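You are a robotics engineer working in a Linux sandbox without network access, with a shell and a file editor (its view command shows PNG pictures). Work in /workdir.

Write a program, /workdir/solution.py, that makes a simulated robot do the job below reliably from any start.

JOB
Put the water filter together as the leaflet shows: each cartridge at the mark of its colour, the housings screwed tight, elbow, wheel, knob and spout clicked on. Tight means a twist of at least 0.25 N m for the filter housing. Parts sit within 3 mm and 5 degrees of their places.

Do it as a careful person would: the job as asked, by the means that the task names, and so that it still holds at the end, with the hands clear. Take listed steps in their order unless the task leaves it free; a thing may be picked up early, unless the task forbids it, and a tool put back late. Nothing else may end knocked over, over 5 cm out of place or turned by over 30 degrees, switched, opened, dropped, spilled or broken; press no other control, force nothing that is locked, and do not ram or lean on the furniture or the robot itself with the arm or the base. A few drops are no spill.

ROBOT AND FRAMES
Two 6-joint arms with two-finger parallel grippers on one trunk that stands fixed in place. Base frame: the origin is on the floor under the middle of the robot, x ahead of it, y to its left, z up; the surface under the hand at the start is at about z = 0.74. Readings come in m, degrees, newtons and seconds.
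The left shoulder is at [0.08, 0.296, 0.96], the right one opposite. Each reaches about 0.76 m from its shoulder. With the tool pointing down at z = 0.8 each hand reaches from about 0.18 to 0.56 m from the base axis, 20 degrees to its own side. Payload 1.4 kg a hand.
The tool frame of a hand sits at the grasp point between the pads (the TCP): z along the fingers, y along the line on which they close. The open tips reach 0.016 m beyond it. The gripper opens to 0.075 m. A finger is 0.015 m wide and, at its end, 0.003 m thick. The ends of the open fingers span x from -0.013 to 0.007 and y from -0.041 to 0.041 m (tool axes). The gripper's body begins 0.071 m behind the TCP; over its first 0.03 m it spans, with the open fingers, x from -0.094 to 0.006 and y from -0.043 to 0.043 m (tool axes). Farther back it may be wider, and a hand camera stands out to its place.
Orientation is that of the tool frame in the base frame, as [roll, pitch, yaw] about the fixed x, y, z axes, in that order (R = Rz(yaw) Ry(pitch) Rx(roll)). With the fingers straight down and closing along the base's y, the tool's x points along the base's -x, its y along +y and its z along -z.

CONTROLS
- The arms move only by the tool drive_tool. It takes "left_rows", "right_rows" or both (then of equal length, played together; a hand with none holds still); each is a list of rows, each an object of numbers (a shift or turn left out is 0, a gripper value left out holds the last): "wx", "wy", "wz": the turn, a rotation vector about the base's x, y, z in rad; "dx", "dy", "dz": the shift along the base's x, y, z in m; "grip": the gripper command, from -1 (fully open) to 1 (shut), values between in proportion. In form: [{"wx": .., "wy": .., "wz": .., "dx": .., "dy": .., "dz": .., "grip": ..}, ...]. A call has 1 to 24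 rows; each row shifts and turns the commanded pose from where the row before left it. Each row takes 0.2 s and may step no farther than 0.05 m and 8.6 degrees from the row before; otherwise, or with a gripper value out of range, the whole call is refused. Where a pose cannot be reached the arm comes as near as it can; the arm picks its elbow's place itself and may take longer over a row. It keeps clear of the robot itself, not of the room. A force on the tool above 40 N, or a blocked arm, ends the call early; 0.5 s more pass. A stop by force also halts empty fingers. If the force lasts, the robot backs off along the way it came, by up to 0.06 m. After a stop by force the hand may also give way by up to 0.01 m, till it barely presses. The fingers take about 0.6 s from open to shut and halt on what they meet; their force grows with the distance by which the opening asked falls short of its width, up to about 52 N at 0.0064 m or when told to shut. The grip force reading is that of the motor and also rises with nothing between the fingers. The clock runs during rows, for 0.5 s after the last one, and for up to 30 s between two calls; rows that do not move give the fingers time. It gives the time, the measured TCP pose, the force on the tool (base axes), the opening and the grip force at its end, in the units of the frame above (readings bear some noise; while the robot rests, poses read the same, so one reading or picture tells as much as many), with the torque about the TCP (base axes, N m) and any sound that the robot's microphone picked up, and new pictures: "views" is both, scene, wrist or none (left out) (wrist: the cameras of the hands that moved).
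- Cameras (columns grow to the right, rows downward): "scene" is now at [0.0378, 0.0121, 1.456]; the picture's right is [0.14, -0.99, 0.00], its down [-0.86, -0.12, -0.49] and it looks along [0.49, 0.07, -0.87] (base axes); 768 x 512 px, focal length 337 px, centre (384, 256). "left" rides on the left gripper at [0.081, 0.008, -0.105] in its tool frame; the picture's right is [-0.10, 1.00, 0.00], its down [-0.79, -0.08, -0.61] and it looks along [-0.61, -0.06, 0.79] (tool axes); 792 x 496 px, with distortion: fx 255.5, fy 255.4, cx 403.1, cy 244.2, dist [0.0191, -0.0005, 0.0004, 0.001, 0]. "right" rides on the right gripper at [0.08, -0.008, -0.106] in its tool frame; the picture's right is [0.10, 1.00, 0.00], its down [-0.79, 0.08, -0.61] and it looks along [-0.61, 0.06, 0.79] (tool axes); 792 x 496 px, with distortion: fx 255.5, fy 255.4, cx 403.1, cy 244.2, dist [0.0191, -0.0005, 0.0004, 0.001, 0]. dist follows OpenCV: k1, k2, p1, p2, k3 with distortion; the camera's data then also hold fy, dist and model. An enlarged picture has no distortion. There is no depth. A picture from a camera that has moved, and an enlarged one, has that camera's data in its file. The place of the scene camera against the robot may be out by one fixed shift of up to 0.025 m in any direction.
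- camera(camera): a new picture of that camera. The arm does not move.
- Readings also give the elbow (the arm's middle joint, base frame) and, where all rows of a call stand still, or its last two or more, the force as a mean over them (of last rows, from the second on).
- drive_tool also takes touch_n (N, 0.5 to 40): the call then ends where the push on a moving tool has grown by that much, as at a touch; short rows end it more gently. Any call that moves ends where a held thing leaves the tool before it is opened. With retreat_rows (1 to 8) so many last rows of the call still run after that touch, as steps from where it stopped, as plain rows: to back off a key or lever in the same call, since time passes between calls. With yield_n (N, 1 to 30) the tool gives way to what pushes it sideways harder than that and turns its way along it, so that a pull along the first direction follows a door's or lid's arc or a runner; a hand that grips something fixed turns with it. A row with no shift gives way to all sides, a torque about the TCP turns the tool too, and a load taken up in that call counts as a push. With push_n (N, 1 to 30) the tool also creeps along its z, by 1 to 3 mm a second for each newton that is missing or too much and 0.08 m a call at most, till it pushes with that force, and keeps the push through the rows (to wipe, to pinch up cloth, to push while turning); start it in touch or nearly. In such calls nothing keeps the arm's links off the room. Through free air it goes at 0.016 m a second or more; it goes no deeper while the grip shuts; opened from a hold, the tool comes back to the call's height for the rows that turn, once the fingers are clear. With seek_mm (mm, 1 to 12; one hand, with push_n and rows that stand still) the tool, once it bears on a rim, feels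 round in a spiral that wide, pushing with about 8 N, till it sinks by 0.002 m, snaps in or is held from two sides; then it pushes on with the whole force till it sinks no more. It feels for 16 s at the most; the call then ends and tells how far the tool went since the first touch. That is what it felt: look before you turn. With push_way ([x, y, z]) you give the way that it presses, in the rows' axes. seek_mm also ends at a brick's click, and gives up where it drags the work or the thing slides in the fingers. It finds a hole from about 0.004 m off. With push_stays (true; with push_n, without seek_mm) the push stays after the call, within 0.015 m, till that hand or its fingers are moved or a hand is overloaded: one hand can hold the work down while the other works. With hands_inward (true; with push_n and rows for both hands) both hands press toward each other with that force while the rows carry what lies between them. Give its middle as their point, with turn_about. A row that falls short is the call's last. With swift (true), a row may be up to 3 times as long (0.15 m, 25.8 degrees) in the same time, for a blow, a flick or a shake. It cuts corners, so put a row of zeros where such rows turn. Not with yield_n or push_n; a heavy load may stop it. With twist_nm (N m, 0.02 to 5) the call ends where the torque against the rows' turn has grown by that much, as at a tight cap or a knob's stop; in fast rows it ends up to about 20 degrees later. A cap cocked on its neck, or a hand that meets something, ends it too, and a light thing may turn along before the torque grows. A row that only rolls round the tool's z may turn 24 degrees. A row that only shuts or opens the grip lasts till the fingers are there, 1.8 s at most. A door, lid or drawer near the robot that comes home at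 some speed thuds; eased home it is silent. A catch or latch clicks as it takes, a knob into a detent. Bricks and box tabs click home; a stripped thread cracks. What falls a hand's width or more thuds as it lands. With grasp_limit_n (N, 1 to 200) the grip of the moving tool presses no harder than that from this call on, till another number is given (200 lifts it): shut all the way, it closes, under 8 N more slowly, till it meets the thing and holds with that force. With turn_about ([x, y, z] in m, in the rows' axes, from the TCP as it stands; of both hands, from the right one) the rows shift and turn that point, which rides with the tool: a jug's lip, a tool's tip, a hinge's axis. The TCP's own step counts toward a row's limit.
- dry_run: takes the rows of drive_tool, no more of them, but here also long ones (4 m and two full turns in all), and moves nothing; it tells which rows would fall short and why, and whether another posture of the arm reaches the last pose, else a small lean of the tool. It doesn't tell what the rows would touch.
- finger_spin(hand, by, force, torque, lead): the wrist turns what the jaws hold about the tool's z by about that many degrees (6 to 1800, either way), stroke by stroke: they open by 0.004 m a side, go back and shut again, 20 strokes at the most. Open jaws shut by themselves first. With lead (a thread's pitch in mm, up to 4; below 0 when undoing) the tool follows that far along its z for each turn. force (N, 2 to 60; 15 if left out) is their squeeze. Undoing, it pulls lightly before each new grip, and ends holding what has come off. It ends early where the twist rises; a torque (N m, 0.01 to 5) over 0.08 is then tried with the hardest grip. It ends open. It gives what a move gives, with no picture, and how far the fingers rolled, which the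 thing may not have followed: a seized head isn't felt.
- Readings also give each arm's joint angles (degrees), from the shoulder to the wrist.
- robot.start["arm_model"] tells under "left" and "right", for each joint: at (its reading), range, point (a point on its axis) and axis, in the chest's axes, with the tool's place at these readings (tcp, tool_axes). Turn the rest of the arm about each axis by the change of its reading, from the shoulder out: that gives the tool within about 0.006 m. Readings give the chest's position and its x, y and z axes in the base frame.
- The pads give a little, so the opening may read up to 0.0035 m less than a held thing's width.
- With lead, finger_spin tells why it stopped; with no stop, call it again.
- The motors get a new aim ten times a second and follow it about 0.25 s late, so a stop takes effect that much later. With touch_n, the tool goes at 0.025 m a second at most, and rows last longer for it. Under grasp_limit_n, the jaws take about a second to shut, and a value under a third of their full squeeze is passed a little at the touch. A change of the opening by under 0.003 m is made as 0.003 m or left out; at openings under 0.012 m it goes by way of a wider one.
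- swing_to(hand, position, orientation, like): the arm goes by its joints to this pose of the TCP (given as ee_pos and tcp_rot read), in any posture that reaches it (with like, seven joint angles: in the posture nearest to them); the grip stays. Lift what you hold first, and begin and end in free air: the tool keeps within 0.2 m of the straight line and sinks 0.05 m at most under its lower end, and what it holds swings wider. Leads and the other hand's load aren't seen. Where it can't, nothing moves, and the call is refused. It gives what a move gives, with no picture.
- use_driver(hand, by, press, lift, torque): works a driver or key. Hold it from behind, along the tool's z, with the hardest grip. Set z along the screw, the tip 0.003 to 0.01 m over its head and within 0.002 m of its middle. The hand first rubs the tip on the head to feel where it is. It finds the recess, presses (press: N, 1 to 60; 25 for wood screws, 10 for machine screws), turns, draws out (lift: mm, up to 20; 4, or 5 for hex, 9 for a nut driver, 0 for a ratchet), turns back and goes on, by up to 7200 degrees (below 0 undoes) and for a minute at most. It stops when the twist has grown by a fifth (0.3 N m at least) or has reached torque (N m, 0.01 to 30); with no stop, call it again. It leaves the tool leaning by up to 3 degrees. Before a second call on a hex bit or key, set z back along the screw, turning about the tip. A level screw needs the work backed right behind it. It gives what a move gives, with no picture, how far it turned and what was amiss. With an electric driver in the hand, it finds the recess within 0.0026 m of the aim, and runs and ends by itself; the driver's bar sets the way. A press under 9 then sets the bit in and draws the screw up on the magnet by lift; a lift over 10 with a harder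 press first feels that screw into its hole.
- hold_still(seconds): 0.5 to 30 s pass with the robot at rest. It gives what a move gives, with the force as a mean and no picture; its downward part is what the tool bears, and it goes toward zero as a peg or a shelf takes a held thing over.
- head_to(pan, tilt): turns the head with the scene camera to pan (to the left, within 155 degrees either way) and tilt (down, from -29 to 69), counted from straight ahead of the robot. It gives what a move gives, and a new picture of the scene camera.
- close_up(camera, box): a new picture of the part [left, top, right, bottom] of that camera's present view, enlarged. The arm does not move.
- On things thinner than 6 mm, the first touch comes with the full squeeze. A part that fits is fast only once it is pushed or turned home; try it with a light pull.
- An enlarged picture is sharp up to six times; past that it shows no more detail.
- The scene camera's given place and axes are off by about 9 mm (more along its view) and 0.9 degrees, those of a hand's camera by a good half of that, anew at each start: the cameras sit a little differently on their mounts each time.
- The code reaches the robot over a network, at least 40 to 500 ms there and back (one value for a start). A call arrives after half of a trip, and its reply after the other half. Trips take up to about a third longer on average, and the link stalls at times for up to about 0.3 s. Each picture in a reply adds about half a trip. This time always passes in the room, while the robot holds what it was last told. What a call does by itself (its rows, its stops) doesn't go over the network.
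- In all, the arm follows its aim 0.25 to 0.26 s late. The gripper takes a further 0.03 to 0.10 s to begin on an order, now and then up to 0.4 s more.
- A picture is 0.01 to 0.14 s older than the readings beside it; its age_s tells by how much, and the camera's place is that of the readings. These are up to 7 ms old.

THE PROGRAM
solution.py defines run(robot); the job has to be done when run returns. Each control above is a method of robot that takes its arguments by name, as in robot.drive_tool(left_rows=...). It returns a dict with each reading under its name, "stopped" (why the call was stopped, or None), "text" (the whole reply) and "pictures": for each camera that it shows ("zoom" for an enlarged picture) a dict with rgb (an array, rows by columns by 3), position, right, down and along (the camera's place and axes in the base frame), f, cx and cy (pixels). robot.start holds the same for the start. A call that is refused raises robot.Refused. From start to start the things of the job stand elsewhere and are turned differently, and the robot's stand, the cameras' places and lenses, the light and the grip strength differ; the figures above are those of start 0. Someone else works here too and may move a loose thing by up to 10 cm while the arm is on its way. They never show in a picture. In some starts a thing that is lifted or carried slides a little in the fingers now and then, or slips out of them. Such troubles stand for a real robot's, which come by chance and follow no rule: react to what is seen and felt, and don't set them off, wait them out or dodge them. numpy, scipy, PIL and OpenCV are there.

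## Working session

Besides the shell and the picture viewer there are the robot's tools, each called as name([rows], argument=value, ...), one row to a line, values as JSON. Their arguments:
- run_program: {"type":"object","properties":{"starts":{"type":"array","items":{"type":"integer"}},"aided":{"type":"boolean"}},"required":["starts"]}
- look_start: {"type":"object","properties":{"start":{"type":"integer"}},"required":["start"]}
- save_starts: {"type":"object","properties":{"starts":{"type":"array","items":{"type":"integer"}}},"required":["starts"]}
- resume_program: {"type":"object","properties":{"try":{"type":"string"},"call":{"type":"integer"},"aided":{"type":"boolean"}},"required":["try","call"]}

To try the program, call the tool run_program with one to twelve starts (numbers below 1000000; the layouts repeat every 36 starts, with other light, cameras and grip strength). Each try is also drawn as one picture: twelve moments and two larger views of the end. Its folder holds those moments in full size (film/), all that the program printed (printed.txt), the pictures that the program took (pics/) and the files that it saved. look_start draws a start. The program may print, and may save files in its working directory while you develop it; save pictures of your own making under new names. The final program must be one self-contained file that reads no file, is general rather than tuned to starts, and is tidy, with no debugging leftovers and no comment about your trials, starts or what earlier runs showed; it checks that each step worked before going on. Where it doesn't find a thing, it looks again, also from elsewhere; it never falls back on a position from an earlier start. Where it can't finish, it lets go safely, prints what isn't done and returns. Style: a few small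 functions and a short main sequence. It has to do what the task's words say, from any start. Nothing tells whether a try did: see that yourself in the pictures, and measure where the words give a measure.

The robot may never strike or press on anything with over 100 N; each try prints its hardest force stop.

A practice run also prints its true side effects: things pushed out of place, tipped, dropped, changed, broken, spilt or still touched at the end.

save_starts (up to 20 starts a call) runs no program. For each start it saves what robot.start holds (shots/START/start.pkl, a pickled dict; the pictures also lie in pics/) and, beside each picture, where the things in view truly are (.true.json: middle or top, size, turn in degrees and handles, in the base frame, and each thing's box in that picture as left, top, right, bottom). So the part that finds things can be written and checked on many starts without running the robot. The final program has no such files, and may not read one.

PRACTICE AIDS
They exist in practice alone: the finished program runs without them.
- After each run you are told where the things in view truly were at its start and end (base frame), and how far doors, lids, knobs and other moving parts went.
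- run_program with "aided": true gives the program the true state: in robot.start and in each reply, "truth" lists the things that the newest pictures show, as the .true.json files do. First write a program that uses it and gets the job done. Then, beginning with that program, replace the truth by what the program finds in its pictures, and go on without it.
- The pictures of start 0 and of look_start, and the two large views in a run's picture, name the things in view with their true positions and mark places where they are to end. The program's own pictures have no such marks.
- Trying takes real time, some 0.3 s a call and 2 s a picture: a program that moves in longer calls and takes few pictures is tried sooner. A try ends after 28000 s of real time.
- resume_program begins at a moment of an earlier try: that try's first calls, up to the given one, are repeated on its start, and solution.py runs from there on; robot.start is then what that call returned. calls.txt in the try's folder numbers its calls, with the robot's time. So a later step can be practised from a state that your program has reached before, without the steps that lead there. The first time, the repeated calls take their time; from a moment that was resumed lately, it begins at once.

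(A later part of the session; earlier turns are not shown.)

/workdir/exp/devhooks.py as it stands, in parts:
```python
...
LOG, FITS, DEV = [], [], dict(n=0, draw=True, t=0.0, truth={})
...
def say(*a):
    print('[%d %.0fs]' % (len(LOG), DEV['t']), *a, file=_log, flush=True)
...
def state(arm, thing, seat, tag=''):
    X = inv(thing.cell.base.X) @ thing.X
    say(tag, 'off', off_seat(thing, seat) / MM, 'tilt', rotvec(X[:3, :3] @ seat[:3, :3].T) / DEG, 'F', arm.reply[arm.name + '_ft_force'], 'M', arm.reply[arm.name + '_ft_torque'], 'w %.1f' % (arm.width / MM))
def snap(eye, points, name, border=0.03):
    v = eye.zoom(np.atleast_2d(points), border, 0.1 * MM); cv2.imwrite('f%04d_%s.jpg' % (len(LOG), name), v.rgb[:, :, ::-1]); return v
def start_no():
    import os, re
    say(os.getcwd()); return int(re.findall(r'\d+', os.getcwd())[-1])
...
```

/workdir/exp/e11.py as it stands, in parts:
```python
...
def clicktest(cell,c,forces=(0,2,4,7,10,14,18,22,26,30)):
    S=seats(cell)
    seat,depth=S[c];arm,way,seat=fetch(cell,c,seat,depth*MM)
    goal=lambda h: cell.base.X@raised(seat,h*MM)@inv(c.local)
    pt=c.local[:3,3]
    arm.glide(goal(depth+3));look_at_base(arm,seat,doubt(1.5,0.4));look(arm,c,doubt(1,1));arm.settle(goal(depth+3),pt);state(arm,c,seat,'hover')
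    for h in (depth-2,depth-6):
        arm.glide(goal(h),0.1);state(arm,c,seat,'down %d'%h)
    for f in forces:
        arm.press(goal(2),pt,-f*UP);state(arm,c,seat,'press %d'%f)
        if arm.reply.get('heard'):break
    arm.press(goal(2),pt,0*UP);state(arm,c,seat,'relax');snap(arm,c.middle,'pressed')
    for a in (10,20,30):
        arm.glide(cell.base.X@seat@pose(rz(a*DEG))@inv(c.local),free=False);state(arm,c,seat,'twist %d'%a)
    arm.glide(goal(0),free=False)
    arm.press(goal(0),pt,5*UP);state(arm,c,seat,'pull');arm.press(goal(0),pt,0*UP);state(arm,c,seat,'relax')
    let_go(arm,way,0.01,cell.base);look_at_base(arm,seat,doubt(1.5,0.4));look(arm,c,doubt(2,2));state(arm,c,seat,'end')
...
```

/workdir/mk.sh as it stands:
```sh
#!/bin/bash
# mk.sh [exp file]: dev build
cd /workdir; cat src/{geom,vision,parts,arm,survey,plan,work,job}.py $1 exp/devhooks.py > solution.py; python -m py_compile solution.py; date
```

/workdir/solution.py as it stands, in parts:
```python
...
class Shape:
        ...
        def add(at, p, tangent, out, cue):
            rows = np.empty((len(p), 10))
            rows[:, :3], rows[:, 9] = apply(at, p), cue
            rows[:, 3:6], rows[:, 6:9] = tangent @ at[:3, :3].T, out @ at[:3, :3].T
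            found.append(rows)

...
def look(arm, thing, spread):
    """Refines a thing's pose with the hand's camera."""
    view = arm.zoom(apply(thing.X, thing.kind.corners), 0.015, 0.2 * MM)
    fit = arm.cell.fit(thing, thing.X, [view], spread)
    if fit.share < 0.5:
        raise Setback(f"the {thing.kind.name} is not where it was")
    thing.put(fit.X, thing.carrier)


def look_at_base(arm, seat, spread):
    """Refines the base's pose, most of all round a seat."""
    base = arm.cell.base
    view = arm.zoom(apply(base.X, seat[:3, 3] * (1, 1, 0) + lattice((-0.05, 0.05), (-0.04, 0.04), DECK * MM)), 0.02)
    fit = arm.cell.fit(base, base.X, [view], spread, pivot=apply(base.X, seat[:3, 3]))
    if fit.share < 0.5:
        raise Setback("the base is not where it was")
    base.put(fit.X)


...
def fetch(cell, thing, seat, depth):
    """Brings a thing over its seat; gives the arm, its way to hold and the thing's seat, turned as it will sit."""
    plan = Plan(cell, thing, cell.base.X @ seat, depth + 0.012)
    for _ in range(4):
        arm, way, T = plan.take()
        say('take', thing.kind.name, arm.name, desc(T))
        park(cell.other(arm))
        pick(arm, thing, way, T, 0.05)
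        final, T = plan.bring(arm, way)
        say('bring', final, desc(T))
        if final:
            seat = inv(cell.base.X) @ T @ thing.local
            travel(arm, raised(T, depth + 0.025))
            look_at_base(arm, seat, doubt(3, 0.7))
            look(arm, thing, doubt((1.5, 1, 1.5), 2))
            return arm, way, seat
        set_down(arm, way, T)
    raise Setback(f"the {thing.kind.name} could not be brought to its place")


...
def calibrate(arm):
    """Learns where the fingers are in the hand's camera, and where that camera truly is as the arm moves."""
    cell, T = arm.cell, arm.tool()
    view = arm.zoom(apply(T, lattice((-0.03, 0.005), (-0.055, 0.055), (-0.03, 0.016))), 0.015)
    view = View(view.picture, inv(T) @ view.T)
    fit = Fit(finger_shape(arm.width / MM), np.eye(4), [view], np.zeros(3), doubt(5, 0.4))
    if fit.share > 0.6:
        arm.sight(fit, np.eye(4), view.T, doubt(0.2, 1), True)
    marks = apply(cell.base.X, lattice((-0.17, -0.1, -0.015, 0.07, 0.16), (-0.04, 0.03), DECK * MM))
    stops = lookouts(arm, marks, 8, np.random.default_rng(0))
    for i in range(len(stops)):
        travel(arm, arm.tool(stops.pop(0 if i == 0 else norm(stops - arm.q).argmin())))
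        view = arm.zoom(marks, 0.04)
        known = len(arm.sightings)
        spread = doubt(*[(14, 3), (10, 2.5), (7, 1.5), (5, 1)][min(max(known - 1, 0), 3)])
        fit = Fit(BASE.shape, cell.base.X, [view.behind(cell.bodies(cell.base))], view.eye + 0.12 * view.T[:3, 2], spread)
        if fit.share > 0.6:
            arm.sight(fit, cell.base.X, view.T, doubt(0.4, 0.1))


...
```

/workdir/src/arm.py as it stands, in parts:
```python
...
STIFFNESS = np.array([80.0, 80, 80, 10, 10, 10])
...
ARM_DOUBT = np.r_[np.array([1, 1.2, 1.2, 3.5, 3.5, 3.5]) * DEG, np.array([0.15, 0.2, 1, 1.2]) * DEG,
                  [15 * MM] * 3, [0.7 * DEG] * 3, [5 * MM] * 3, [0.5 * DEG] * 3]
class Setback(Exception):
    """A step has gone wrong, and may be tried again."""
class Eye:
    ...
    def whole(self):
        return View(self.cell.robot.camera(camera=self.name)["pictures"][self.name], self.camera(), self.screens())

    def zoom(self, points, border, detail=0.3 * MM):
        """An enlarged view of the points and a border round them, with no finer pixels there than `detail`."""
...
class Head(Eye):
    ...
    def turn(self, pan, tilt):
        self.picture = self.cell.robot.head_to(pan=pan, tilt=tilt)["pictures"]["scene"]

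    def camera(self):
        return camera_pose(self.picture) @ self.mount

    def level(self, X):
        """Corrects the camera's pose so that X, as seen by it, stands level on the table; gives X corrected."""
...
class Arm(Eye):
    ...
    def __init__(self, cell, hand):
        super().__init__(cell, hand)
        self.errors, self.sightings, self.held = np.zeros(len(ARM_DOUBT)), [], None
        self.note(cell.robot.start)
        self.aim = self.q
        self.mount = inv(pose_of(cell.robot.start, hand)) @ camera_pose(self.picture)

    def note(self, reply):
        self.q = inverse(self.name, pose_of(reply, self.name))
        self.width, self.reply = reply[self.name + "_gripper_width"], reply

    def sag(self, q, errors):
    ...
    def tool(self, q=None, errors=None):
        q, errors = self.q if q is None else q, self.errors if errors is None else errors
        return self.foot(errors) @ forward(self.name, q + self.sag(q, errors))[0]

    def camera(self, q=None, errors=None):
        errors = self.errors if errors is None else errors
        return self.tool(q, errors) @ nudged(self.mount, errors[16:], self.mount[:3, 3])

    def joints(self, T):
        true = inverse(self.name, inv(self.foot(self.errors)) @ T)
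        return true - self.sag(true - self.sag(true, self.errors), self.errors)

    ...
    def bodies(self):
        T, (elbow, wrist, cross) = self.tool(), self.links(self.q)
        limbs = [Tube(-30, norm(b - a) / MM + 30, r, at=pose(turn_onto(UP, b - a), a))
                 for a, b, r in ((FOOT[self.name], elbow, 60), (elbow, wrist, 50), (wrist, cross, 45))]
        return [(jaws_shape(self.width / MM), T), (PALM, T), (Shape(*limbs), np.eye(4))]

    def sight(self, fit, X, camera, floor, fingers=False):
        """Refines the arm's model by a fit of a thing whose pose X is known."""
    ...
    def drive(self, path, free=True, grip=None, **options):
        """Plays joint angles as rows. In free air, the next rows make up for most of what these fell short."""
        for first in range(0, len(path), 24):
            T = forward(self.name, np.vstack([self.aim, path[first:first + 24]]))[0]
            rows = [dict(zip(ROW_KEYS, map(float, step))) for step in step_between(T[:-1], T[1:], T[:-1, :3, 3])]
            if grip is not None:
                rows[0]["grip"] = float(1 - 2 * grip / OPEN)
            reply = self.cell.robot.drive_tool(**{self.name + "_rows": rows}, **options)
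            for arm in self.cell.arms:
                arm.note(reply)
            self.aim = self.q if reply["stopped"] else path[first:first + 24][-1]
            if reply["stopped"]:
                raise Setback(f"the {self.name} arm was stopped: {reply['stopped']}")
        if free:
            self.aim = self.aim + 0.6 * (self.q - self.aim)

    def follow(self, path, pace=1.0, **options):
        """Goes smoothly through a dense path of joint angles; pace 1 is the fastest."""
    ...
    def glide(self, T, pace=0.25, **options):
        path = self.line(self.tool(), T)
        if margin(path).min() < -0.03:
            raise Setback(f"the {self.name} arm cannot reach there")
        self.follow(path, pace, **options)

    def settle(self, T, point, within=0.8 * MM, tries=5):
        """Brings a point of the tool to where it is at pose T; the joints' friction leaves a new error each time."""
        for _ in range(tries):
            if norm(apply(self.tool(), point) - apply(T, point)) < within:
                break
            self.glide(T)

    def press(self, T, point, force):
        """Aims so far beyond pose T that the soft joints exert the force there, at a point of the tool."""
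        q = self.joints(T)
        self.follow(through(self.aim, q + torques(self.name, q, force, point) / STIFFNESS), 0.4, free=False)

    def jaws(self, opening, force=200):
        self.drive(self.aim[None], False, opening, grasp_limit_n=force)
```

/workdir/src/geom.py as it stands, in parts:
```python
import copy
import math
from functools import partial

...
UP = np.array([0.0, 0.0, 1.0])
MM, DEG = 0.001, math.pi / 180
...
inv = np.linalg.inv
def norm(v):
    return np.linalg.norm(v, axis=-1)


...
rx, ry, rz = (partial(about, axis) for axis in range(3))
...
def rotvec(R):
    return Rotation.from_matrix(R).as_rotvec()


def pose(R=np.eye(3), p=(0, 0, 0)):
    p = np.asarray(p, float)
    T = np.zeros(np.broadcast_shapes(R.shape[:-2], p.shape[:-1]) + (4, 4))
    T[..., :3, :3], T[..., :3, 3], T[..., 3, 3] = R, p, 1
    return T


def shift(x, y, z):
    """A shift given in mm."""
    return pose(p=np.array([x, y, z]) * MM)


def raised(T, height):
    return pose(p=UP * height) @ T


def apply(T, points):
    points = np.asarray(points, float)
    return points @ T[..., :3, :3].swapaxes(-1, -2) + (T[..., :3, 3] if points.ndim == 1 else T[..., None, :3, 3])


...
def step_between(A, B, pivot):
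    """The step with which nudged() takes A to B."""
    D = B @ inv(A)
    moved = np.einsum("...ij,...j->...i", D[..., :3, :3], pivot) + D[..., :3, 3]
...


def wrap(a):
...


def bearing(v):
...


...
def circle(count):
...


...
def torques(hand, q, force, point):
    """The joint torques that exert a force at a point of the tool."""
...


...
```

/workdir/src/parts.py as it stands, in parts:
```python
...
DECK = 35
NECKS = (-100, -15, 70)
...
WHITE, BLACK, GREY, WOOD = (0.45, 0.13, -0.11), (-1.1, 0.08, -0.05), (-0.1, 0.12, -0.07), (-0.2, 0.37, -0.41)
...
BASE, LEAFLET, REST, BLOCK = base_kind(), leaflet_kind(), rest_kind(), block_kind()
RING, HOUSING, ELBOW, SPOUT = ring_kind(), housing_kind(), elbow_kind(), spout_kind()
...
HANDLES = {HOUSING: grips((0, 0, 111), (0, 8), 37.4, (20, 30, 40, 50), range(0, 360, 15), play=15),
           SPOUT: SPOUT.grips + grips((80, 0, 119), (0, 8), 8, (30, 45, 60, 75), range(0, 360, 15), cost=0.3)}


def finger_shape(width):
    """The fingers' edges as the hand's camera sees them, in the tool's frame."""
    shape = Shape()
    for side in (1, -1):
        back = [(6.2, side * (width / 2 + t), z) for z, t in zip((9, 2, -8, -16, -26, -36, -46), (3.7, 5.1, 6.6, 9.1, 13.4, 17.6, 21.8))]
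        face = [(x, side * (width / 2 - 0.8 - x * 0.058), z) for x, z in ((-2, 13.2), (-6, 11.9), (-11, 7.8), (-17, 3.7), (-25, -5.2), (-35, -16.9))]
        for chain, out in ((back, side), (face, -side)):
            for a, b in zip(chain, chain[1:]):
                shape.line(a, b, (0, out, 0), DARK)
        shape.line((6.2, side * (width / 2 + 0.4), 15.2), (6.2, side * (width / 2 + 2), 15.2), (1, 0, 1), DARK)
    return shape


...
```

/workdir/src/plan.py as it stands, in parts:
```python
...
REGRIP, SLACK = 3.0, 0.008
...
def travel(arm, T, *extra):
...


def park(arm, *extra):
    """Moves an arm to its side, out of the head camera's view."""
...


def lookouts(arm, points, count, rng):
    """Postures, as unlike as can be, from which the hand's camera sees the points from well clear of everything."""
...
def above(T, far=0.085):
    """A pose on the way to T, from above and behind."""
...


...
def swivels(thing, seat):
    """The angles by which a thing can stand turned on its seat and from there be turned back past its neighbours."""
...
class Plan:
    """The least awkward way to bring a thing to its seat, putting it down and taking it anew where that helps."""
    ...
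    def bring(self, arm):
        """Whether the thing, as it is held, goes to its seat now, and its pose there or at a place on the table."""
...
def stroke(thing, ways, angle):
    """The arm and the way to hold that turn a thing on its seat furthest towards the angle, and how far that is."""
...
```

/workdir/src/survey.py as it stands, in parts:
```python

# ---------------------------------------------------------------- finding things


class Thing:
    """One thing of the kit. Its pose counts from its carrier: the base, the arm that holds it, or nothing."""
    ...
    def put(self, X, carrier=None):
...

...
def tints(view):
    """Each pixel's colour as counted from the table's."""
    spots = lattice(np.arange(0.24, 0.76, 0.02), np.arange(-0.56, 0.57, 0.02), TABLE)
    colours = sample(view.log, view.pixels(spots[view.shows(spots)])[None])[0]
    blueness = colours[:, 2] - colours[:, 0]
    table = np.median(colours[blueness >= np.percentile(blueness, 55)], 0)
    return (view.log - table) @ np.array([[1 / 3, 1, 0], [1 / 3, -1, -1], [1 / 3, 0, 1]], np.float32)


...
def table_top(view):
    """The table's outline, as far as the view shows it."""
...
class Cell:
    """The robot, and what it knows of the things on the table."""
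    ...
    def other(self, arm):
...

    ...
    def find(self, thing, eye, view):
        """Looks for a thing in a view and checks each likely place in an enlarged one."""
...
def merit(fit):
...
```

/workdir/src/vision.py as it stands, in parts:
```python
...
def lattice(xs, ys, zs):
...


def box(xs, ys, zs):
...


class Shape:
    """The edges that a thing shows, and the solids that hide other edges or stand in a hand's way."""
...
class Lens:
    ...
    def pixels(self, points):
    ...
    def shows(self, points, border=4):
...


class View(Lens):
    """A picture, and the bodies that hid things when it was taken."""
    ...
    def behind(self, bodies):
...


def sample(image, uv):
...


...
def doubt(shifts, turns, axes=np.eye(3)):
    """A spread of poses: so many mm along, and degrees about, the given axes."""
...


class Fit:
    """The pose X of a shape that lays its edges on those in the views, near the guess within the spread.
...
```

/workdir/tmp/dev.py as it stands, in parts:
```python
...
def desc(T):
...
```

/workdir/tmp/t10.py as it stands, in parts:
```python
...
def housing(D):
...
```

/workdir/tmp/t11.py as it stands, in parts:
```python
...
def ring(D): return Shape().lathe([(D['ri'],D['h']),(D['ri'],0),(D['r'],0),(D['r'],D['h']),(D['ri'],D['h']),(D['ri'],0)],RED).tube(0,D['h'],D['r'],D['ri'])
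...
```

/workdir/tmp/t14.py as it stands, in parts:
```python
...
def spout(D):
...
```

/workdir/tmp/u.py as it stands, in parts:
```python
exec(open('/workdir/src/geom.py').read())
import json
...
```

```bash
cd /workdir && cp -r src src_old_$(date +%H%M) && python - <<'E'
import re
s=open('src/arm.py').read()
s=s.replace("self.errors, self.sightings, self.held = np.zeros(len(ARM_DOUBT)), [], None","self.errors, self.sightings, self.held, self.way, self.heard = np.zeros(len(ARM_DOUBT)), [], None, None, \"\"")
s=s.replace("""        self.width, self.reply = reply[self.name + "_gripper_width"], reply
""","""        self.width = reply[self.name + "_gripper_width"]
        self.force, self.torque = np.array(reply[self.name + "_ft_force"]), np.array(reply[self.name + "_ft_torque"])
""")
s=s.replace("""            self.aim = self.q if reply["stopped"] else path[first:first + 24][-1]
""","""            self.aim = self.q if reply["stopped"] else path[first:first + 24][-1]
            self.heard += reply.get("heard") or ""
""")
s=s.replace("""    def jaws(self, opening, force=200):
        self.drive(self.aim[None], False, opening, grasp_limit_n=force)""","""    def jaws(self, opening):
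        self.drive(self.aim[None], False, opening)""")
open('src/arm.py','w').write(s)
E
cat > src/work.py <<'E'


# ---------------------------------------------------------------- handling


def close_view(eye, thing):
    return eye.zoom(apply(thing.X, thing.kind.corners), 0.02, 0.2 * MM)


def look(arm, thing, spread):
    """Refines a thing's pose with the hand's camera."""
    fit = arm.cell.fit(thing, thing.X, [close_view(arm, thing)], spread)
    if fit.share < 0.5:
        raise Setback(f"the {thing.kind.name} is not where it was")
    thing.put(fit.X, thing.carrier)


def look_in_hand(arm):
    """Refines the pose of what the hand holds; gives how far it has slid."""
    thing, T = arm.held, arm.tool()
    X, view, pad = thing.X, close_view(arm, thing), apply(T, arm.way.pad)
    firm = arm.cell.fit(thing, X, [view], doubt((1.5, 0.7, 1.5), (1.5, 2.5, 1.5), T[:3, :3]), pad)
    loose = arm.cell.fit(thing, X, [view], doubt((6, 1, 6), (2, 12, 2), T[:3, :3]), pad)
    fit = loose if loose.share > firm.share + 0.08 else firm
    if fit.share < 0.45:
        raise Setback(f"the {thing.kind.name} has shifted in the fingers")
    thing.put(fit.X, arm)
    return norm(apply(fit.X - X, thing.kind.corners)).max()


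def look_at_base(arm, seat, spread):
    """Refines the base's pose, most of all round a seat, if enough of it shows."""
    base = arm.cell.base
    view = arm.zoom(apply(base.X, seat[:3, 3] * (1, 1, 0) + lattice((-0.05, 0.05), (-0.04, 0.04), DECK * MM)), 0.02)
    fit = arm.cell.fit(base, base.X, [view], spread, apply(base.X, seat[:3, 3]))
    if fit.count >= 40:
        if fit.share < 0.55:
            raise Setback("the base is not where it was")
        base.put(fit.X)


def approach(arm, thing, way):
    """Brings the open fingers round a thing."""
    park(arm.cell.other(arm))
    travel(arm, above(thing.X @ way.T))
    arm.jaws(way.opening)
    look(arm, thing, doubt((5, 5, 1.2), (0.7, 0.7, 5)))
    arm.glide(above(thing.X @ way.T, 0.03))
    look(arm, thing, doubt((1.5, 1.5, 1), (0.5, 0.5, 2)))
    arm.glide(thing.X @ way.T, 0.15)
    arm.settle(thing.X @ way.T, way.pad, 1.2 * MM, 3)


def grips_it(arm, way):
    return max(way.width - 4.5 * MM, 0.8 * MM) < arm.width < way.width + 3 * MM


def shut(arm, thing, way):
    arm.jaws(0)
    say('gripped', thing.kind.name, arm.width / MM, 'err', apply(inv(thing.X @ way.T) @ arm.tool(), way.pad) / MM - way.pad / MM)
    if not grips_it(arm, way):
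        arm.jaws(way.opening)
        raise Setback(f"the fingers missed the {thing.kind.name}")


def take(arm, thing, way):
    """Grips a thing, which the fingers centre between them."""
    approach(arm, thing, way)
    shut(arm, thing, way)
    thing.put(thing.X, arm)
    thing.local = pose(p=(0, -apply(thing.local, way.at)[1], 0)) @ thing.local
    arm.held, arm.way = thing, way


def pick(thing, arm, way, T):
    thing.put(T @ inv(way.T))
    take(arm, thing, way)
    T = arm.tool()
    for height in (0.008, 0.02, 0.05):
        arm.glide(raised(T, height), 0.2)
    look_in_hand(arm)


def let_go(arm, carrier=None):
    arm.held.put(arm.held.X, carrier)
    arm.held = None
    withdraw(arm, arm.way)


def withdraw(arm, way):
    arm.jaws(np.clip(way.width + SLACK, 0.013, way.opening))
    arm.glide(above(arm.tool(), 0.07), 0.2)


def holding_at(arm, X, height=0.0):
    """The tool's pose with which the held thing is so high over pose X."""
    return raised(X, height) @ inv(arm.held.local)


def descend(arm, X, start, load):
    """Lowers the held thing towards pose X till something bears the load; gives how high over X it then is."""
    borne = []
    for height in np.arange(start - 3 * MM, -0.01, -3 * MM):
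        arm.glide(holding_at(arm, X, height), 0.1, free=False)
        borne.append(arm.force[2])
        say('   down %.0f' % (height / MM), (arm.held.X - X)[:3, 3] / MM, arm.force)
        if borne[-1] - borne[0] > load:
            break
    return (arm.held.X - X)[2, 3]


def bear_down(arm, T, force):
    """Presses the held thing down at tool pose T, with as little push aside as the weakest joint allows."""
    foot, forces = arm.held.local[:3, 3], force * lattice(*[np.linspace(-0.5, 0.5, 11)] * 2, -1)
    lag = np.abs(torques(arm.name, arm.joints(T), forces[:, None], foot) / STIFFNESS).max(1)
    arm.press(T, foot, forces[(norm(forces[:, :2]) + 5 * (lag / DEG - 8.5).clip(0)).argmin()])


def set_down(arm, X):
    """Puts the held thing on the table at pose X."""
    thing = arm.held
    travel(arm, holding_at(arm, X, 0.03))
    look_in_hand(arm)
    arm.glide(holding_at(arm, X, 0.01), 0.2)
    height = descend(arm, X, 0.01, 2.5)
    bear_down(arm, holding_at(arm, X, height), 0.5)
    let_go(arm)
    thing.put(pose(X[:3, :3], np.r_[thing.X[:2, 3], X[2, 3]]))
    look(arm, thing, doubt((2, 2, 1.2), (0.7, 0.7, 4)))


def fetch(thing, seat, depth):
    """Brings a thing over its seat; gives the arm, and the seat turned as the thing is."""
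    plan = Plan(thing, seat, depth + 0.012)
    for _ in range(7):
        if not isinstance(thing.carrier, Arm):
            choice = plan.take()
            say('take', thing.kind.name, choice[0].name, desc(choice[2]), choice[1].at / MM)
            pick(thing, *choice)
        arm = thing.carrier
        final, X = plan.bring(arm)
        say('bring', final, desc(holding_at(arm, X)), X[:3, 3])
        if not final:
            set_down(arm, X)
            continue
        turned = inv(thing.cell.base.X) @ X
        travel(arm, holding_at(arm, X, depth + 0.025))
        look_at_base(arm, seat, doubt(3, 0.7))
        if look_in_hand(arm) < 4 * MM:
            return arm, pose(rz(bearing(turned[:3, 0])), seat[:3, 3])
    raise Setback(f"the {thing.kind.name} could not be brought to its place")


def line_up(arm, seat, height):
    """Brings the held thing to a height over its seat, by what the hand's camera shows of both."""
    base = arm.cell.base
    arm.glide(holding_at(arm, base.X @ seat, height + 2 * MM))
    look_at_base(arm, seat, doubt(1.5, 0.4))
    look_in_hand(arm)
    arm.settle(holding_at(arm, base.X @ seat, height), arm.held.local[:3, 3])
    state(arm, arm.held, seat, 'lined up')


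def insert(arm, seat, depth, load=5):
    """Lowers the held thing onto its seat, trying a little to each side if it lands on the rim."""
    base = arm.cell.base
    for aside in (np.zeros(3), *rz(circle(5))[..., 0] * 1.6):
        line_up(arm, shift(*aside) @ seat, depth + 4 * MM)
        height = descend(arm, base.X @ shift(*aside) @ seat, depth + 4 * MM, load)
        bear_down(arm, holding_at(arm, base.X @ seat, height), 1)
        if height < depth - 4.5 * MM:
            return
    raise Setback(f"the {arm.held.kind.name} does not go on")


def push_home(arm, seat, most):
    """Presses the held thing onto its seat harder and harder; gives whether it has clicked."""
    T, arm.heard = holding_at(arm, arm.cell.base.X @ seat), ""
    for force in np.arange(8, most + 1, 3):
        bear_down(arm, T, force)
        state(arm, arm.held, seat, 'press %d' % force)
        if "snap" in arm.heard:
            break
    bear_down(arm, T, 1)
    state(arm, arm.held, seat, 'relaxed')
    return arm.heard.rfind("snap") > arm.heard.rfind("pop")


def measure(arm, thing, seat, spread):
    """How far a thing on the base is from its seat, as a shift and a turn in the base's axes."""
    look_at_base(arm, seat, doubt(1.5, 0.4))
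    look(arm, thing, spread)
    state(arm, thing, seat, 'measured')
    return step_between(seat, thing.local, seat[:3, 3])


def wind(arm, thing, way, start, end, down=0.0):
    """Turns the hand about the axis of a thing on its seat, pressing down."""
    q = arm.joints(thing.X @ pose(rz(np.linspace(start, end, 16))) @ way.T)
    arm.follow(q + torques(arm.name, q, -down * UP, way.pad) / STIFFNESS, 0.6, free=not down)


def twist(arm, thing):
    """The torque with which a thing resists being turned clockwise."""
    return (arm.torque + np.cross((arm.tool() - thing.X)[:3, 3], arm.force))[2]
E
cat > src/job.py <<'E'


# ---------------------------------------------------------------- getting ready

CLUTTER = Shape(box((150, 900), (-800, 800), (0, 920))), np.eye(4)


def survey(cell):
    """Finds whatever is not known where it is, turning the head till all is found."""
    for pan, tilt in ((0, 53), (22, 50), (-22, 50)):
        missing = [thing for thing in cell.things if thing.local is None]
        if not missing:
            return
        cell.head.turn(pan, tilt)
        view = cell.head.whole()
        if cell.outline is None:
            cell.outline = table_top(view)
        for thing in missing:
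            cell.find(thing, cell.head, view)
            if thing is cell.base and thing.local is not None and not cell.head.level_known:
                thing.put(cell.head.level(thing.X))
                view = cell.head.whole()
                cell.outline = table_top(view)


def calibrate(arm):
    """Learns where the fingers are in the hand's camera, and where that camera truly is as the arm moves."""
    cell, T = arm.cell, arm.tool()
    view = arm.zoom(apply(T, lattice((-0.03, 0.005), (-0.055, 0.055), (-0.03, 0.016))), 0.015)
    view = View(view.picture, inv(T) @ view.T)
    fit = Fit(finger_shape(arm.width / MM), np.eye(4), [view], np.zeros(3), doubt(5, 0.4))
    if fit.share > 0.6:
        arm.sight(fit, np.eye(4), view.T, doubt(0.2, 1), True)
    marks = apply(cell.base.X, lattice((-0.17, -0.1, -0.015, 0.07, 0.16), (-0.04, 0.03), DECK * MM))
    stops = lookouts(arm, marks, 8, np.random.default_rng(0))
    for i in range(len(stops)):
        travel(arm, arm.tool(stops.pop(0 if i == 0 else norm(stops - arm.q).argmin())))
        view = arm.zoom(marks, 0.04)
        known = len(arm.sightings)
        spread = doubt(*[(14, 3), (10, 2.5), (7, 1.5), (5, 1)][min(max(known - 1, 0), 3)])
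        fit = Fit(BASE.shape, cell.base.X, [view.behind(cell.bodies(cell.base))], view.eye + 0.12 * view.T[:3, 2], spread)
        if fit.share > 0.6:
            arm.sight(fit, cell.base.X, view.T, doubt(0.4, 0.1))
    park(arm)


def read_marks(cell):
    """Puts the cartridges in the order of the marks of their colours."""
    marks = np.array([lattice((x - 8, x, x + 8), -46, DECK) for x in NECKS]) * MM
    view = cell.head.zoom(apply(cell.base.X, marks.reshape(-1, 3)), 0.04)
    mark, deck = [np.median(sample(view.log, view.pixels(apply(cell.base.X, marks + (x, 0, 0)))), 1) for x in (0, 0.035)]
    tint = (mark - deck) @ TINT + WHITE
    say('marks', tint.round(2).tolist())
    cell.cartridges = min(itertools.permutations(cell.cartridges), key=lambda order: norm(tint - [c.kind.colour for c in order]).sum())


def get_ready(cell):
    for arm in cell.arms:
        park(arm, CLUTTER)
    survey(cell)
    if cell.base.local is None:
        raise Setback("the base is nowhere to be seen")
    read_marks(cell)
    for arm in cell.arms:
        calibrate(arm)


def recover(cell):
    """After a setback: backs off, and makes sure anew of where everything is."""
    for arm in cell.arms:
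        if arm.held is not None and not grips_it(arm, arm.way):
            arm.held.local = arm.held.carrier = None
            arm.held = None
        if arm.held is None:
            arm.jaws(max(0.013, arm.width))
        park(arm, CLUTTER)
    cell.head.turn(0, 53)
    for thing in cell.things:
        if thing.local is not None and thing.carrier is None:
            fit = cell.fit(thing, thing.X, [close_view(cell.head, thing)], doubt((3, 3, 1), (0.5, 0.5, 2)))
            thing.local = fit.X if merit(fit) > 0.5 else None
    survey(cell)


# ---------------------------------------------------------------- the leaflet's steps


def confirm(arm, thing, seat, high=2.5 * MM):
    """Makes sure that a thing sits as it should."""
    thing.local = seat
    off = measure(arm, thing, seat, doubt((1, 1, 3), (1.5, 1.5, 3)))
    if norm(off[:2]) > 2.5 * MM or off[2] > high or norm(off[3:5 if thing.kind.round else 6]) > 4.5 * DEG:
        raise Setback(f"the {thing.kind.name} does not sit right")
    thing.local = seat


def lay(ring, seat):
    """Lets a ring drop over its neck from just above it."""
    arm, over = fetch(ring, raised(seat, 0.0215), 0.004)
    line_up(arm, over, 0)
    snap(arm, ring.middle, 'ringheld', 0.05)
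    let_go(arm, ring.cell.base)
    confirm(arm, ring, seat)


def plug(cartridge, seat, depth=0.024):
    arm, seat = fetch(cartridge, seat, depth)
    insert(arm, seat, depth)
    push_home(arm, seat, 14)
    let_go(arm, cartridge.cell.base)
    confirm(arm, cartridge, seat)


def stand(housing, seat):
    """Lowers a housing over its cartridge till it rests on the thread."""
    arm, resting = fetch(housing, raised(seat, 0.012), 0.08)
    line_up(arm, resting, 0.084)
    insert(arm, resting, 0.006, 3)
    let_go(arm, housing.cell.base)


def screw(housing, seat):
    """Stands a housing on its neck and turns it by its cap, stroke by stroke, till it is tight."""
    if housing.carrier is not housing.cell.base:
        stand(housing, seat)
    housing.local = raised(seat, (housing.local - seat)[2, 3])
    arm, way, angle = stroke(housing, HANDLES[HOUSING], -120 * DEG)
    say('stroke', arm.name, desc(housing.X @ way.T), angle / DEG)
    approach(arm, housing, way)
    torque = 0.0
    for _ in range(int(-6 * 360 * DEG / angle)):
        height = measure(arm, housing, seat, doubt((0.7, 0.7, 2), 1))[2]
        housing.local = raised(seat, height)
        if torque > 0.5:
            break
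        arm.settle(housing.X @ way.T, way.pad, 1.5 * MM, 2)
        shut(arm, housing, way)
        turned = 0.0
        while turned > angle and torque <= 0.5:
            start, turned = turned, max(angle, turned - (8 if torque > 0.17 else 30) * DEG)
            wind(arm, housing, way, start, turned, 3)
            torque = twist(arm, housing)
            say('   turned %.0f' % (turned / DEG), 'torque %.2f' % torque, step_between(housing.X @ pose(rz(turned)) @ way.T, arm.tool(), apply(arm.tool(), way.pad)) / np.repeat((MM, DEG), 3), arm.force, arm.torque)
        arm.press(arm.tool(), way.pad, np.zeros(3))
        arm.jaws(way.opening)
        wind(arm, housing, way, turned, 0)
    withdraw(arm, way)
    if torque <= 0.5 or height > 5.5 * MM:
        raise Setback("the housing is not screwed down")


def swivel(spout, seat):
    """Turns the spout, loose in its socket, till it points the right way."""
    for _ in range(6):
        angles, yaw = swivels(spout, seat), bearing((inv(seat) @ spout.local)[:3, 0])
        yaw += 2 * math.pi * np.round((angles[(np.abs(wrap(angles - yaw)) + 0.01 * np.abs(angles)).argmin()] - yaw) / (2 * math.pi))
        spout.local = seat @ pose(rz(yaw))
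        if abs(yaw) < 12 * DEG:
            return
        arm, way, angle = stroke(spout, HANDLES[SPOUT], -yaw)
        say('swivel', yaw / DEG, arm.name, desc(spout.X @ way.T), way.at / MM, angle / DEG)
        approach(arm, spout, way)
        shut(arm, spout, way)
        wind(arm, spout, way, 0, angle)
        spout.local = spout.local @ pose(rz(angle))
        withdraw(arm, way)
        measure(arm, spout, seat, doubt(1, (2, 2, 6)))
    raise Setback("the spout does not turn")


def click(thing, seat, depth):
    """Puts a part on its pin or in its socket and presses it till it clicks."""
    base, arm = thing.cell.base, None
    if thing.carrier is not base:
        arm, turned = fetch(thing, seat, depth)
        insert(arm, turned, depth)
        seat = turned if thing.kind.round else seat
        if norm(rotvec(turned[:3, :3].T @ seat[:3, :3])) > 5 * DEG or arm.way not in PRESS_GRIPS.get(thing.kind, [arm.way]):
            let_go(arm, base)
    if thing.carrier is base:
        if thing.kind is SPOUT:
            swivel(thing, seat)
        arm, way, _ = stroke(thing, PRESS_GRIPS.get(thing.kind, thing.kind.grips), 1e-6)
        say('press grip', arm.name, desc(thing.X @ way.T))
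        take(arm, thing, way)
        look_at_base(arm, seat, doubt(1.5, 0.4))
        look_in_hand(arm)
        arm.glide(holding_at(arm, base.X @ seat), free=False)
    clicked = push_home(arm, seat, 29)
    let_go(arm, base)
    if not clicked:
        raise Setback(f"the {thing.kind.name} has not clicked")
    confirm(arm, thing, seat)


def steps(cell):
    """The steps in the leaflet's order: what is done, with which part, and that part's seat on the base."""
    def leftwards(X):
        return X[1, 3]

    necks = [shift(x, 0, DECK) for x in NECKS]
    order = sorted(range(3), key=lambda i: leftwards(cell.base.X @ necks[i]))
    rings, housings = [sorted(things, key=lambda thing: 0 if thing.local is None else leftwards(thing.X)) for things in (cell.rings, cell.housings)]
    return [*[(lay, ring, necks[i]) for ring, i in zip(rings, order)],
            *[(plug, cell.cartridges[i], necks[i]) for i in order],
            *[(screw, housing, necks[i]) for housing, i in zip(housings[::-1], order[::-1])],
            (partial(click, depth=0.014), cell.elbow, shift(-170, 28, DECK) @ pose(rz(math.pi))),
            (partial(click, depth=0.008), cell.wheel, shift(-170, -28, DECK)),
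            (partial(click, depth=0.012), cell.knob, shift(160, -28, DECK)),
            (partial(click, depth=0.022), cell.spout, shift(160, 30, DECK) @ pose(rz(-math.pi / 2)))]
E
python - <<'E'
s=open('/workdir/src/geom.py').read()
s=s.replace("import copy\nimport math","import copy\nimport itertools\nimport math")
open('/workdir/src/geom.py','w').write(s)
s=open('/workdir/src/survey.py').read()
s=s.replace("""    return (view.log - table) @ np.array([[1 / 3, 1, 0], [1 / 3, -1, -1], [1 / 3, 0, 1]], np.float32)""","""    return (view.log - table) @ TINT""")
s=s.replace("""finding things

""","""finding things

TINT = np.array([[1 / 3, 1, 0], [1 / 3, -1, -1], [1 / 3, 0, 1]], np.float32)
""",1)
open('/workdir/src/survey.py','w').write(s)
s=open('/workdir/src/parts.py').read()
s=s.replace("""

def finger_shape""","""PRESS_GRIPS = {SPOUT: [way for way in SPOUT.grips if way.width > 0.01]}


def finger_shape""",1).replace("cost=0.3)}\nPRESS","cost=0.3)}\nPRESS")
open('/workdir/src/parts.py','w').write(s)
E
grep -n "PRESS_GRIPS" -B3 -A3 src/parts.py; sed -n 1,10p src/survey.py
```

```text
150-# Ways to hold a part that stands on its seat, in order to turn it there.
151-HANDLES = {HOUSING: grips((0, 0, 111), (0, 8), 37.4, (20, 30, 40, 50), range(0, 360, 15), play=15),
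152-           SPOUT: SPOUT.grips + grips((80, 0, 119), (0, 8), 8, (30, 45, 60, 75), range(0, 360, 15), cost=0.3)}
153:PRESS_GRIPS = {SPOUT: [way for way in SPOUT.grips if way.width > 0.01]}
154-
155-
156-def finger_shape(width):


# ---------------------------------------------------------------- finding things

TINT = np.array([[1 / 3, 1, 0], [1 / 3, -1, -1], [1 / 3, 0, 1]], np.float32)

class Thing:
    """One thing of the kit. Its pose counts from its carrier: the base, the arm that holds it, or nothing."""

    def __init__(self, cell, kind):
```

```bash
cd /workdir && sed -i 's/^TINT = \(.*\)$/TINT = \1\n/' src/survey.py && cat > exp/full.py <<'E'


def persist(cell, step, *args):
    for attempt in range(3):
        try:
            if attempt:
                recover(cell)
            if args[0].local is None:
                raise Setback(f"the {args[0].kind.name} is nowhere to be seen")
            return step(*args)
        except Setback as trouble:
            say('SETBACK', trouble, traceback.format_exc().count('\n') and [f.name for f in traceback.extract_tb(trouble.__traceback__)])
            print('setback at', len(LOG), trouble)
            for arm in cell.arms: snap_whole(arm)
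    raise Setback('gave up')


def run(robot):
    cell, todo, first = resume(robot)
    if cell is None:
        cell = Cell(robot)
        DEV['draw'] = False
        get_ready(cell)
        DEV['draw'] = True
        todo = [(i, cell.things.index(s[1])) for i, s in enumerate(steps(cell))]
    plan = steps(cell)
    for i, j in todo[first:]:
        checkpoint(cell, todo, i)
        say('=== STEP', i, cell.things[j].kind.name)
        try:
            persist(cell, plan[i][0], cell.things[j], plan[i][2])
        except Setback as e:
            print('step', i, 'failed')
            if any(a.held for a in cell.arms): break
    for arm in cell.arms:
        park(arm)
    snap(cell.head, apply(cell.base.X, lattice((-.2, .2), (-.06, .06), (0, .2))), 'end')
E
python - <<'E'
s=open('/workdir/exp/devhooks.py').read()
s=s.replace("""'F', arm.reply[arm.name + '_ft_force'], 'M', arm.reply[arm.name + '_ft_torque']""","""'F', arm.force, 'M', arm.torque""")
s=s.replace("""def start_no():""","""def snap_whole(eye):
    cv2.imwrite('f%04d_whole_%s.jpg' % (len(LOG), eye.name), eye.whole().rgb[:, :, ::-1])
def checkpoint(cell, todo, i):
    meta = lambda p: {**p, 'rgb': p['rgb'].shape}
    owner = lambda t: None if t.carrier is None else 'base'
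    st = dict(things=[(t.local, owner(t)) for t in cell.things], todo=todo, i=i, outline=cell.outline, order=[cell.things.index(c) for c in cell.cartridges],
              arms=[(a.errors, a.sightings, a.aim, a.mount, meta(a.picture)) for a in cell.arms], head=(cell.head.mount, meta(cell.head.picture)), n=len(LOG), t=DEV['t'])
    pickle.dump(st, open('ck%02d.pkl' % i, 'wb')); say('checkpoint', i, 'call', len(LOG))
def resume(robot):
    if not robot.start['time_s']: return None, None, 0
    st = pickle.load(open('/workdir/resume.pkl', 'rb')); assert abs(st['t'] - robot.start['time_s']) < 0.5, (st['t'], robot.start['time_s'])
    full = lambda p: {**p, 'rgb': np.zeros(p['rgb'], np.uint8)}
    robot.start = dict(robot.start, pictures=dict(left=full(st['arms'][0][4]), right=full(st['arms'][1][4]), scene=full(st['head'][1])))
    cell = Cell(robot); cell.outline = st['outline']; cell.head.mount, cell.head.level_known = st['head'][0], True
    for a, x in zip(cell.arms, st['arms']): a.errors, a.sightings, a.aim, a.mount = x[:4]
    for t, (local, owner) in zip(cell.things, st['things']): t.local, t.carrier = local, cell.base if owner else None
    cell.cartridges = [cell.things[k] for k in st['order']]; LOG.extend([None] * st['n']); DEV['t'] = st['t']
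    return cell, st['todo'], st['i']
def start_no():""")
open('/workdir/exp/devhooks.py','w').write(s)
E
./mk.sh exp/full.py
```

```text
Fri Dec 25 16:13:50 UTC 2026
```

run_program(starts=[8,0])

```text
start 8: the program ran to its end; ended at 153 s after 87 calls; force stops 0; side effects: wf seal2 is still touched; picture: runs/024_start8/film.png
truly, at the start (base frame, m): filter base middle [0.454, 0.112, 0.769], turned -91.0 degrees; sealing ring middle [0.288, 0.146, 0.756], turned -87.0 degrees; sediment cartridge middle [0.528, 0.389, 0.785], turned 20.0 degrees; sealing ring middle [0.293, 0.056, 0.756], turned -87.0 degrees; carbon cartridge middle [0.51, 0.452, 0.785], turned -101.0 degrees; sealing ring middle [0.299, -0.034, 0.756], turned -87.0 degrees; mineral cartridge middle [0.337, 0.492, 0.785], turned -54.0 degrees; filter housing middle [0.33, -0.175, 0.768], turned -80.0 degrees; filter housing middle [0.343, -0.363, 0.768], turned -125.0 degrees; filter housing middle [0.503, -0.213, 0.768], turned 103.0 degrees; inlet elbow middle [0.4, 0.496, 0.749], turned -6.0 degrees; month wheel middle [0.304, 0.308, 0.746], turned -1.0 degrees; flow knob middle [0.26, -0.175, 0.751], turned 91.0 degrees; swan neck spout middle [0.626, -0.181, 0.829], turned -33.0 degrees; seal rest middle [0.293, 0.056, 0.747], turned -87.0 degrees; spout block middle [0.649, -0.146, 0.757], turned -123.0 degrees
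truly, at the end (base frame, m): filter base middle [0.454, 0.112, 0.769], turned -91.0 degrees; sealing ring middle [0.288, 0.146, 0.756], turned -86.0 degrees; sediment cartridge middle [0.528, 0.389, 0.785], turned 20.0 degrees; sealing ring middle [0.294, 0.056, 0.756], turned -87.0 degrees; carbon cartridge middle [0.51, 0.452, 0.785], turned -101.0 degrees; sealing ring middle [0.453, 0.042, 0.797], turned -48.0 degrees; mineral cartridge middle [0.337, 0.492, 0.785], turned -54.0 degrees; filter housing middle [0.33, -0.175, 0.768], turned -80.0 degrees; filter housing middle [0.343, -0.363, 0.768], turned -125.0 degrees; filter housing middle [0.503, -0.213, 0.768], turned 103.0 degrees; inlet elbow middle [0.4, 0.496, 0.749], turned -6.0 degrees; month wheel middle [0.304, 0.308, 0.746], turned -1.0 degrees; flow knob middle [0.26, -0.175, 0.751], turned 91.0 degrees; swan neck spout middle [0.626, -0.181, 0.829], turned -33.0 degrees; seal rest middle [0.294, 0.056, 0.747], turned -87.0 degrees; spout block middle [0.649, -0.146, 0.757], turned -123.0 degrees
^^^^^^^^^^^^^^^^^^^^^^^^^^^^^^^^^^^^^
  File "solution.py", line 1671, in persist
    return step(*args)
  File "solution.py", line 1551, in lay
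    line_up(arm, over, 0)
    ~~~~~~~^^^^^^^^^^^^^^
  File "solution.py", line 1407, in line_up
    state(arm, arm.held, seat, 'lined up')
    ~~~~~^^^^^^^^^^^^^^^^^^^^^^^^^^^^^^^^^
  File "solution.py", line 1713, in state
    say(tag, 'off', off_seat(thing, seat) / MM, 'tilt', rotvec(X[:3, :3] @ seat[:3, :3].T) / DEG, 'F', arm.force, 'M', arm.torque, 'w %.1f' % (arm.width / MM))
                    ^^^^^^^^
NameError: name 'off_seat' is not defined

start 0: the program ran to its end; ended at 178 s after 108 calls; force stops 0; side effects: wf seal2 is still touched; picture: runs/024_start0/film.png
truly, at the start (base frame, m): filter base middle [0.539, 0.164, 0.769], turned -102.0 degrees; sealing ring middle [0.361, 0.284, 0.756], turned -88.0 degrees; sediment cartridge middle [0.681, 0.314, 0.785], turned 174.0 degrees; sealing ring middle [0.363, 0.194, 0.756], turned -88.0 degrees; carbon cartridge middle [0.542, 0.433, 0.785], turned 151.0 degrees; sealing ring middle [0.366, 0.104, 0.756], turned -88.0 degrees; mineral cartridge middle [0.384, 0.499, 0.785], turned 166.0 degrees; filter housing middle [0.453, -0.138, 0.768], turned -99.0 degrees; filter housing middle [0.311, -0.211, 0.768], turned -63.0 degrees; filter housing middle [0.504, -0.37, 0.768], turned -15.0 degrees; inlet elbow middle [0.411, 0.426, 0.749], turned 93.0 degrees; month wheel middle [0.277, 0.304, 0.746], turned 21.0 degrees; flow knob middle [0.357, -0.064, 0.751], turned -175.0 degrees; swan neck spout middle [0.587, -0.159, 0.829], turned 11.0 degrees; seal rest middle [0.363, 0.194, 0.747], turned -88.0 degrees; spout block middle [0.579, -0.118, 0.757], turned -79.0 degrees
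truly, at the end (base frame, m): filter base middle [0.539, 0.164, 0.769], turned -102.0 degrees; sealing ring middle [0.361, 0.283, 0.756], turned -88.0 degrees; sediment cartridge middle [0.681, 0.314, 0.785], turned 174.0 degrees; sealing ring middle [0.364, 0.194, 0.756], turned -88.0 degrees; sealing ring middle [0.525, 0.096, 0.797], turned -103.0 degrees; mineral cartridge middle [0.384, 0.499, 0.785], turned 166.0 degrees; filter housing middle [0.453, -0.138, 0.768], turned -99.0 degrees; filter housing middle [0.311, -0.211, 0.768], turned -63.0 degrees; filter housing middle [0.504, -0.37, 0.768], turned -15.0 degrees; inlet elbow middle [0.411, 0.426, 0.749], turned 93.0 degrees; month wheel middle [0.277, 0.304, 0.746], turned 21.0 degrees; flow knob middle [0.357, -0.064, 0.751], turned -175.0 degrees; swan neck spout middle [0.587, -0.159, 0.829], turned 11.0 degrees; seal rest middle [0.364, 0.194, 0.747], turned -88.0 degrees; water filter leaflet middle [0.773, 0.044, 0.873], turned -92.0 degrees; spout block middle [0.579, -0.118, 0.757], turned -79.0 degrees
^^^^^^^^^^^^^^^^^^^^^^^^^^^^^^^^^^^^^
  File "solution.py", line 1671, in persist
    return step(*args)
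  File "solution.py", line 1551, in lay
    line_up(arm, over, 0)
    ~~~~~~~^^^^^^^^^^^^^^
  File "solution.py", line 1407, in line_up
    state(arm, arm.held, seat, 'lined up')
    ~~~~~^^^^^^^^^^^^^^^^^^^^^^^^^^^^^^^^^
  File "solution.py", line 1713, in state
    say(tag, 'off', off_seat(thing, seat) / MM, 'tilt', rotvec(X[:3, :3] @ seat[:3, :3].T) / DEG, 'F', arm.force, 'M', arm.torque, 'w %.1f' % (arm.width / MM))
                    ^^^^^^^^
NameError: name 'off_seat' is not defined
```

```bash
cd /workdir && sed -i "s/off_seat(thing, seat) \/ MM/(X - seat)[:3, 3] \/ MM/" exp/devhooks.py && cat > tmp/lg.sh <<'E'
#!/bin/bash
grep -v "fit \(find\|sight\)" /workdir/runs/$1/log.txt | cut -c1-${W:-200}
E
chmod +x tmp/lg.sh; tmp/lg.sh 024_start0 | head -40; pip list 2>/dev/null | grep -i -E "flake|lint"; ./mk.sh exp/full.py
```

```text
[46 51s] marks [[0.42, 0.15, -0.14], [-0.82, 0.13, -0.1], [-0.26, -0.4, -0.47]]
[85 143s] checkpoint 0 call 85
[85 143s] === STEP 0 ring
[85 143s] take ring left h0 l21 [ 0.  27.4  2. ]
[89 152s]   fit look ring share 0.89 n 184 at [362.02  99.21 755.36] step [-1.03 -0.53  0.61] [-0.23 -0.04 -0.18] sd [0.26 0.12 0.36]
[91 155s]   fit look ring share 0.87 n 180 at [361.98 100.75 755.15] step [-0.03  1.54 -0.21] [-0.08  0.24 -0.02] sd [0.25 0.08 0.26]
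[93 159s] gripped ring 2.3 err [-1.   -0.22 -1.28]
[97 164s]   fit look_in_hand ring share 0.92 n 144 at [362.91 101.2  805.27] step [ 1.53  0.38 -0.11] [-0.34  0.9   0.76] sd [0.71 0.17 0.45]
[97 164s]   fit look_in_hand ring share 0.92 n 145 at [363.04 101.16 805.16] step [ 1.95  0.34 -0.24] [-0.37  0.84  0.14] sd [1.02 0.18 0.49]
[97 164s] bring True h-13 l21 [0.52 0.09 0.8 ]
[99 167s]   fit look_at_base base share 0.91 n 342 at [537.1  160.47 739.49] step [ 0.74  1.24 -0.4 ] [-0.1   0.02  0.19] sd [0.08 0.07 0.14]
[100 167s]   fit look_in_hand ring share 0.97 n 144 at [524.14  88.91 829.16] step [ 0.29 -0.2  -0.52] [-0.25 -0.08  0.13] sd [0.69 0.25 0.44]
[100 167s]   fit look_in_hand ring share 0.97 n 145 at [524.27  88.81 829.02] step [ 0.48 -0.31 -0.69] [-0.33 -0.12 -0.  ] sd [1.   0.3  0.49]
[102 171s]   fit look_at_base base share 0.90 n 357 at [537.23 160.59 739.47] step [ 0.05  0.11 -0.04] [ 0.   -0.05 -0.02] sd [0.08 0.07 0.1 ]
[103 171s]   fit look_in_hand ring share 0.90 n 144 at [524.56  91.09 800.98] step [-0.02  0.11  0.27] [ 0.31 -0.12 -0.01] sd [0.68 0.23 0.41]
[103 171s]   fit look_in_hand ring share 0.90 n 144 at [524.52  91.12 801.03] step [-0.07  0.14  0.33] [ 0.35 -0.11  0.01] sd [0.97 0.27 0.43]
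[108 178s] Traceback (most recent call last):
  File "solution.py", line 1800, in run
    try: _run(Recorder(robot))
         ~~~~^^^^^^^^^^^^^^^^^
  File "solution.py", line 1692, in run
    persist(cell, plan[i][0], cell.things[j], plan[i][2])
    ~~~~~~~^^^^^^^^^^^^^^^^^^^^^^^^^^^^^^^^^^^^^^^^^^^^^^
  File "solution.py", line 1671, in persist
    return step(*args)
  File "solution.py", line 1551, in lay
    line_up(arm, over, 0)
    ~~~~~~~^^^^^^^^^^^^^^
  File "solution.py", line 1407, in line_up
    state(arm, arm.held, seat, 'lined up')
    ~~~~~^^^^^^^^^^^^^^^^^^^^^^^^^^^^^^^^^
  File "solution.py", line 1713, in state
    say(tag, 'off', off_seat(thing, seat) / MM, 'tilt', rotvec(X[:3, :3] @ seat[:3, :3].T) / DEG, 'F', arm.force, 'M', arm.torque, 'w %.1f' % (arm.width / MM))
                    ^^^^^^^^
NameError: name 'off_seat' is not defined

[108 178s] cpu 25.651669564
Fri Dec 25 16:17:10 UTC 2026
```

```bash
cd /workdir && cat > tmp/names.py <<'E'
import sys,symtable,builtins,ast
src=open(sys.argv[1]).read();top=symtable.symtable(src,'s','exec')
defined={s.get_name() for s in top.get_symbols() if s.is_assigned() or s.is_imported() or s.is_namespace()}|set(dir(builtins))
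used=set()
def walk(t):
    for s in t.get_symbols():
        if s.is_referenced() and s.is_global():
            used.add(s.get_name())
            if s.get_name() not in defined: print('undefined',s.get_name(),'in',t.get_name())
    for c in t.get_children(): walk(c)
walk(top)
if len(sys.argv)>2: print('unused',sorted(defined-set(dir(builtins))-used))
E
sed -i 's#; date#; python tmp/names.py solution.py; date#' mk.sh; ./mk.sh exp/full.py
```

```text
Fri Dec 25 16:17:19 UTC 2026
```

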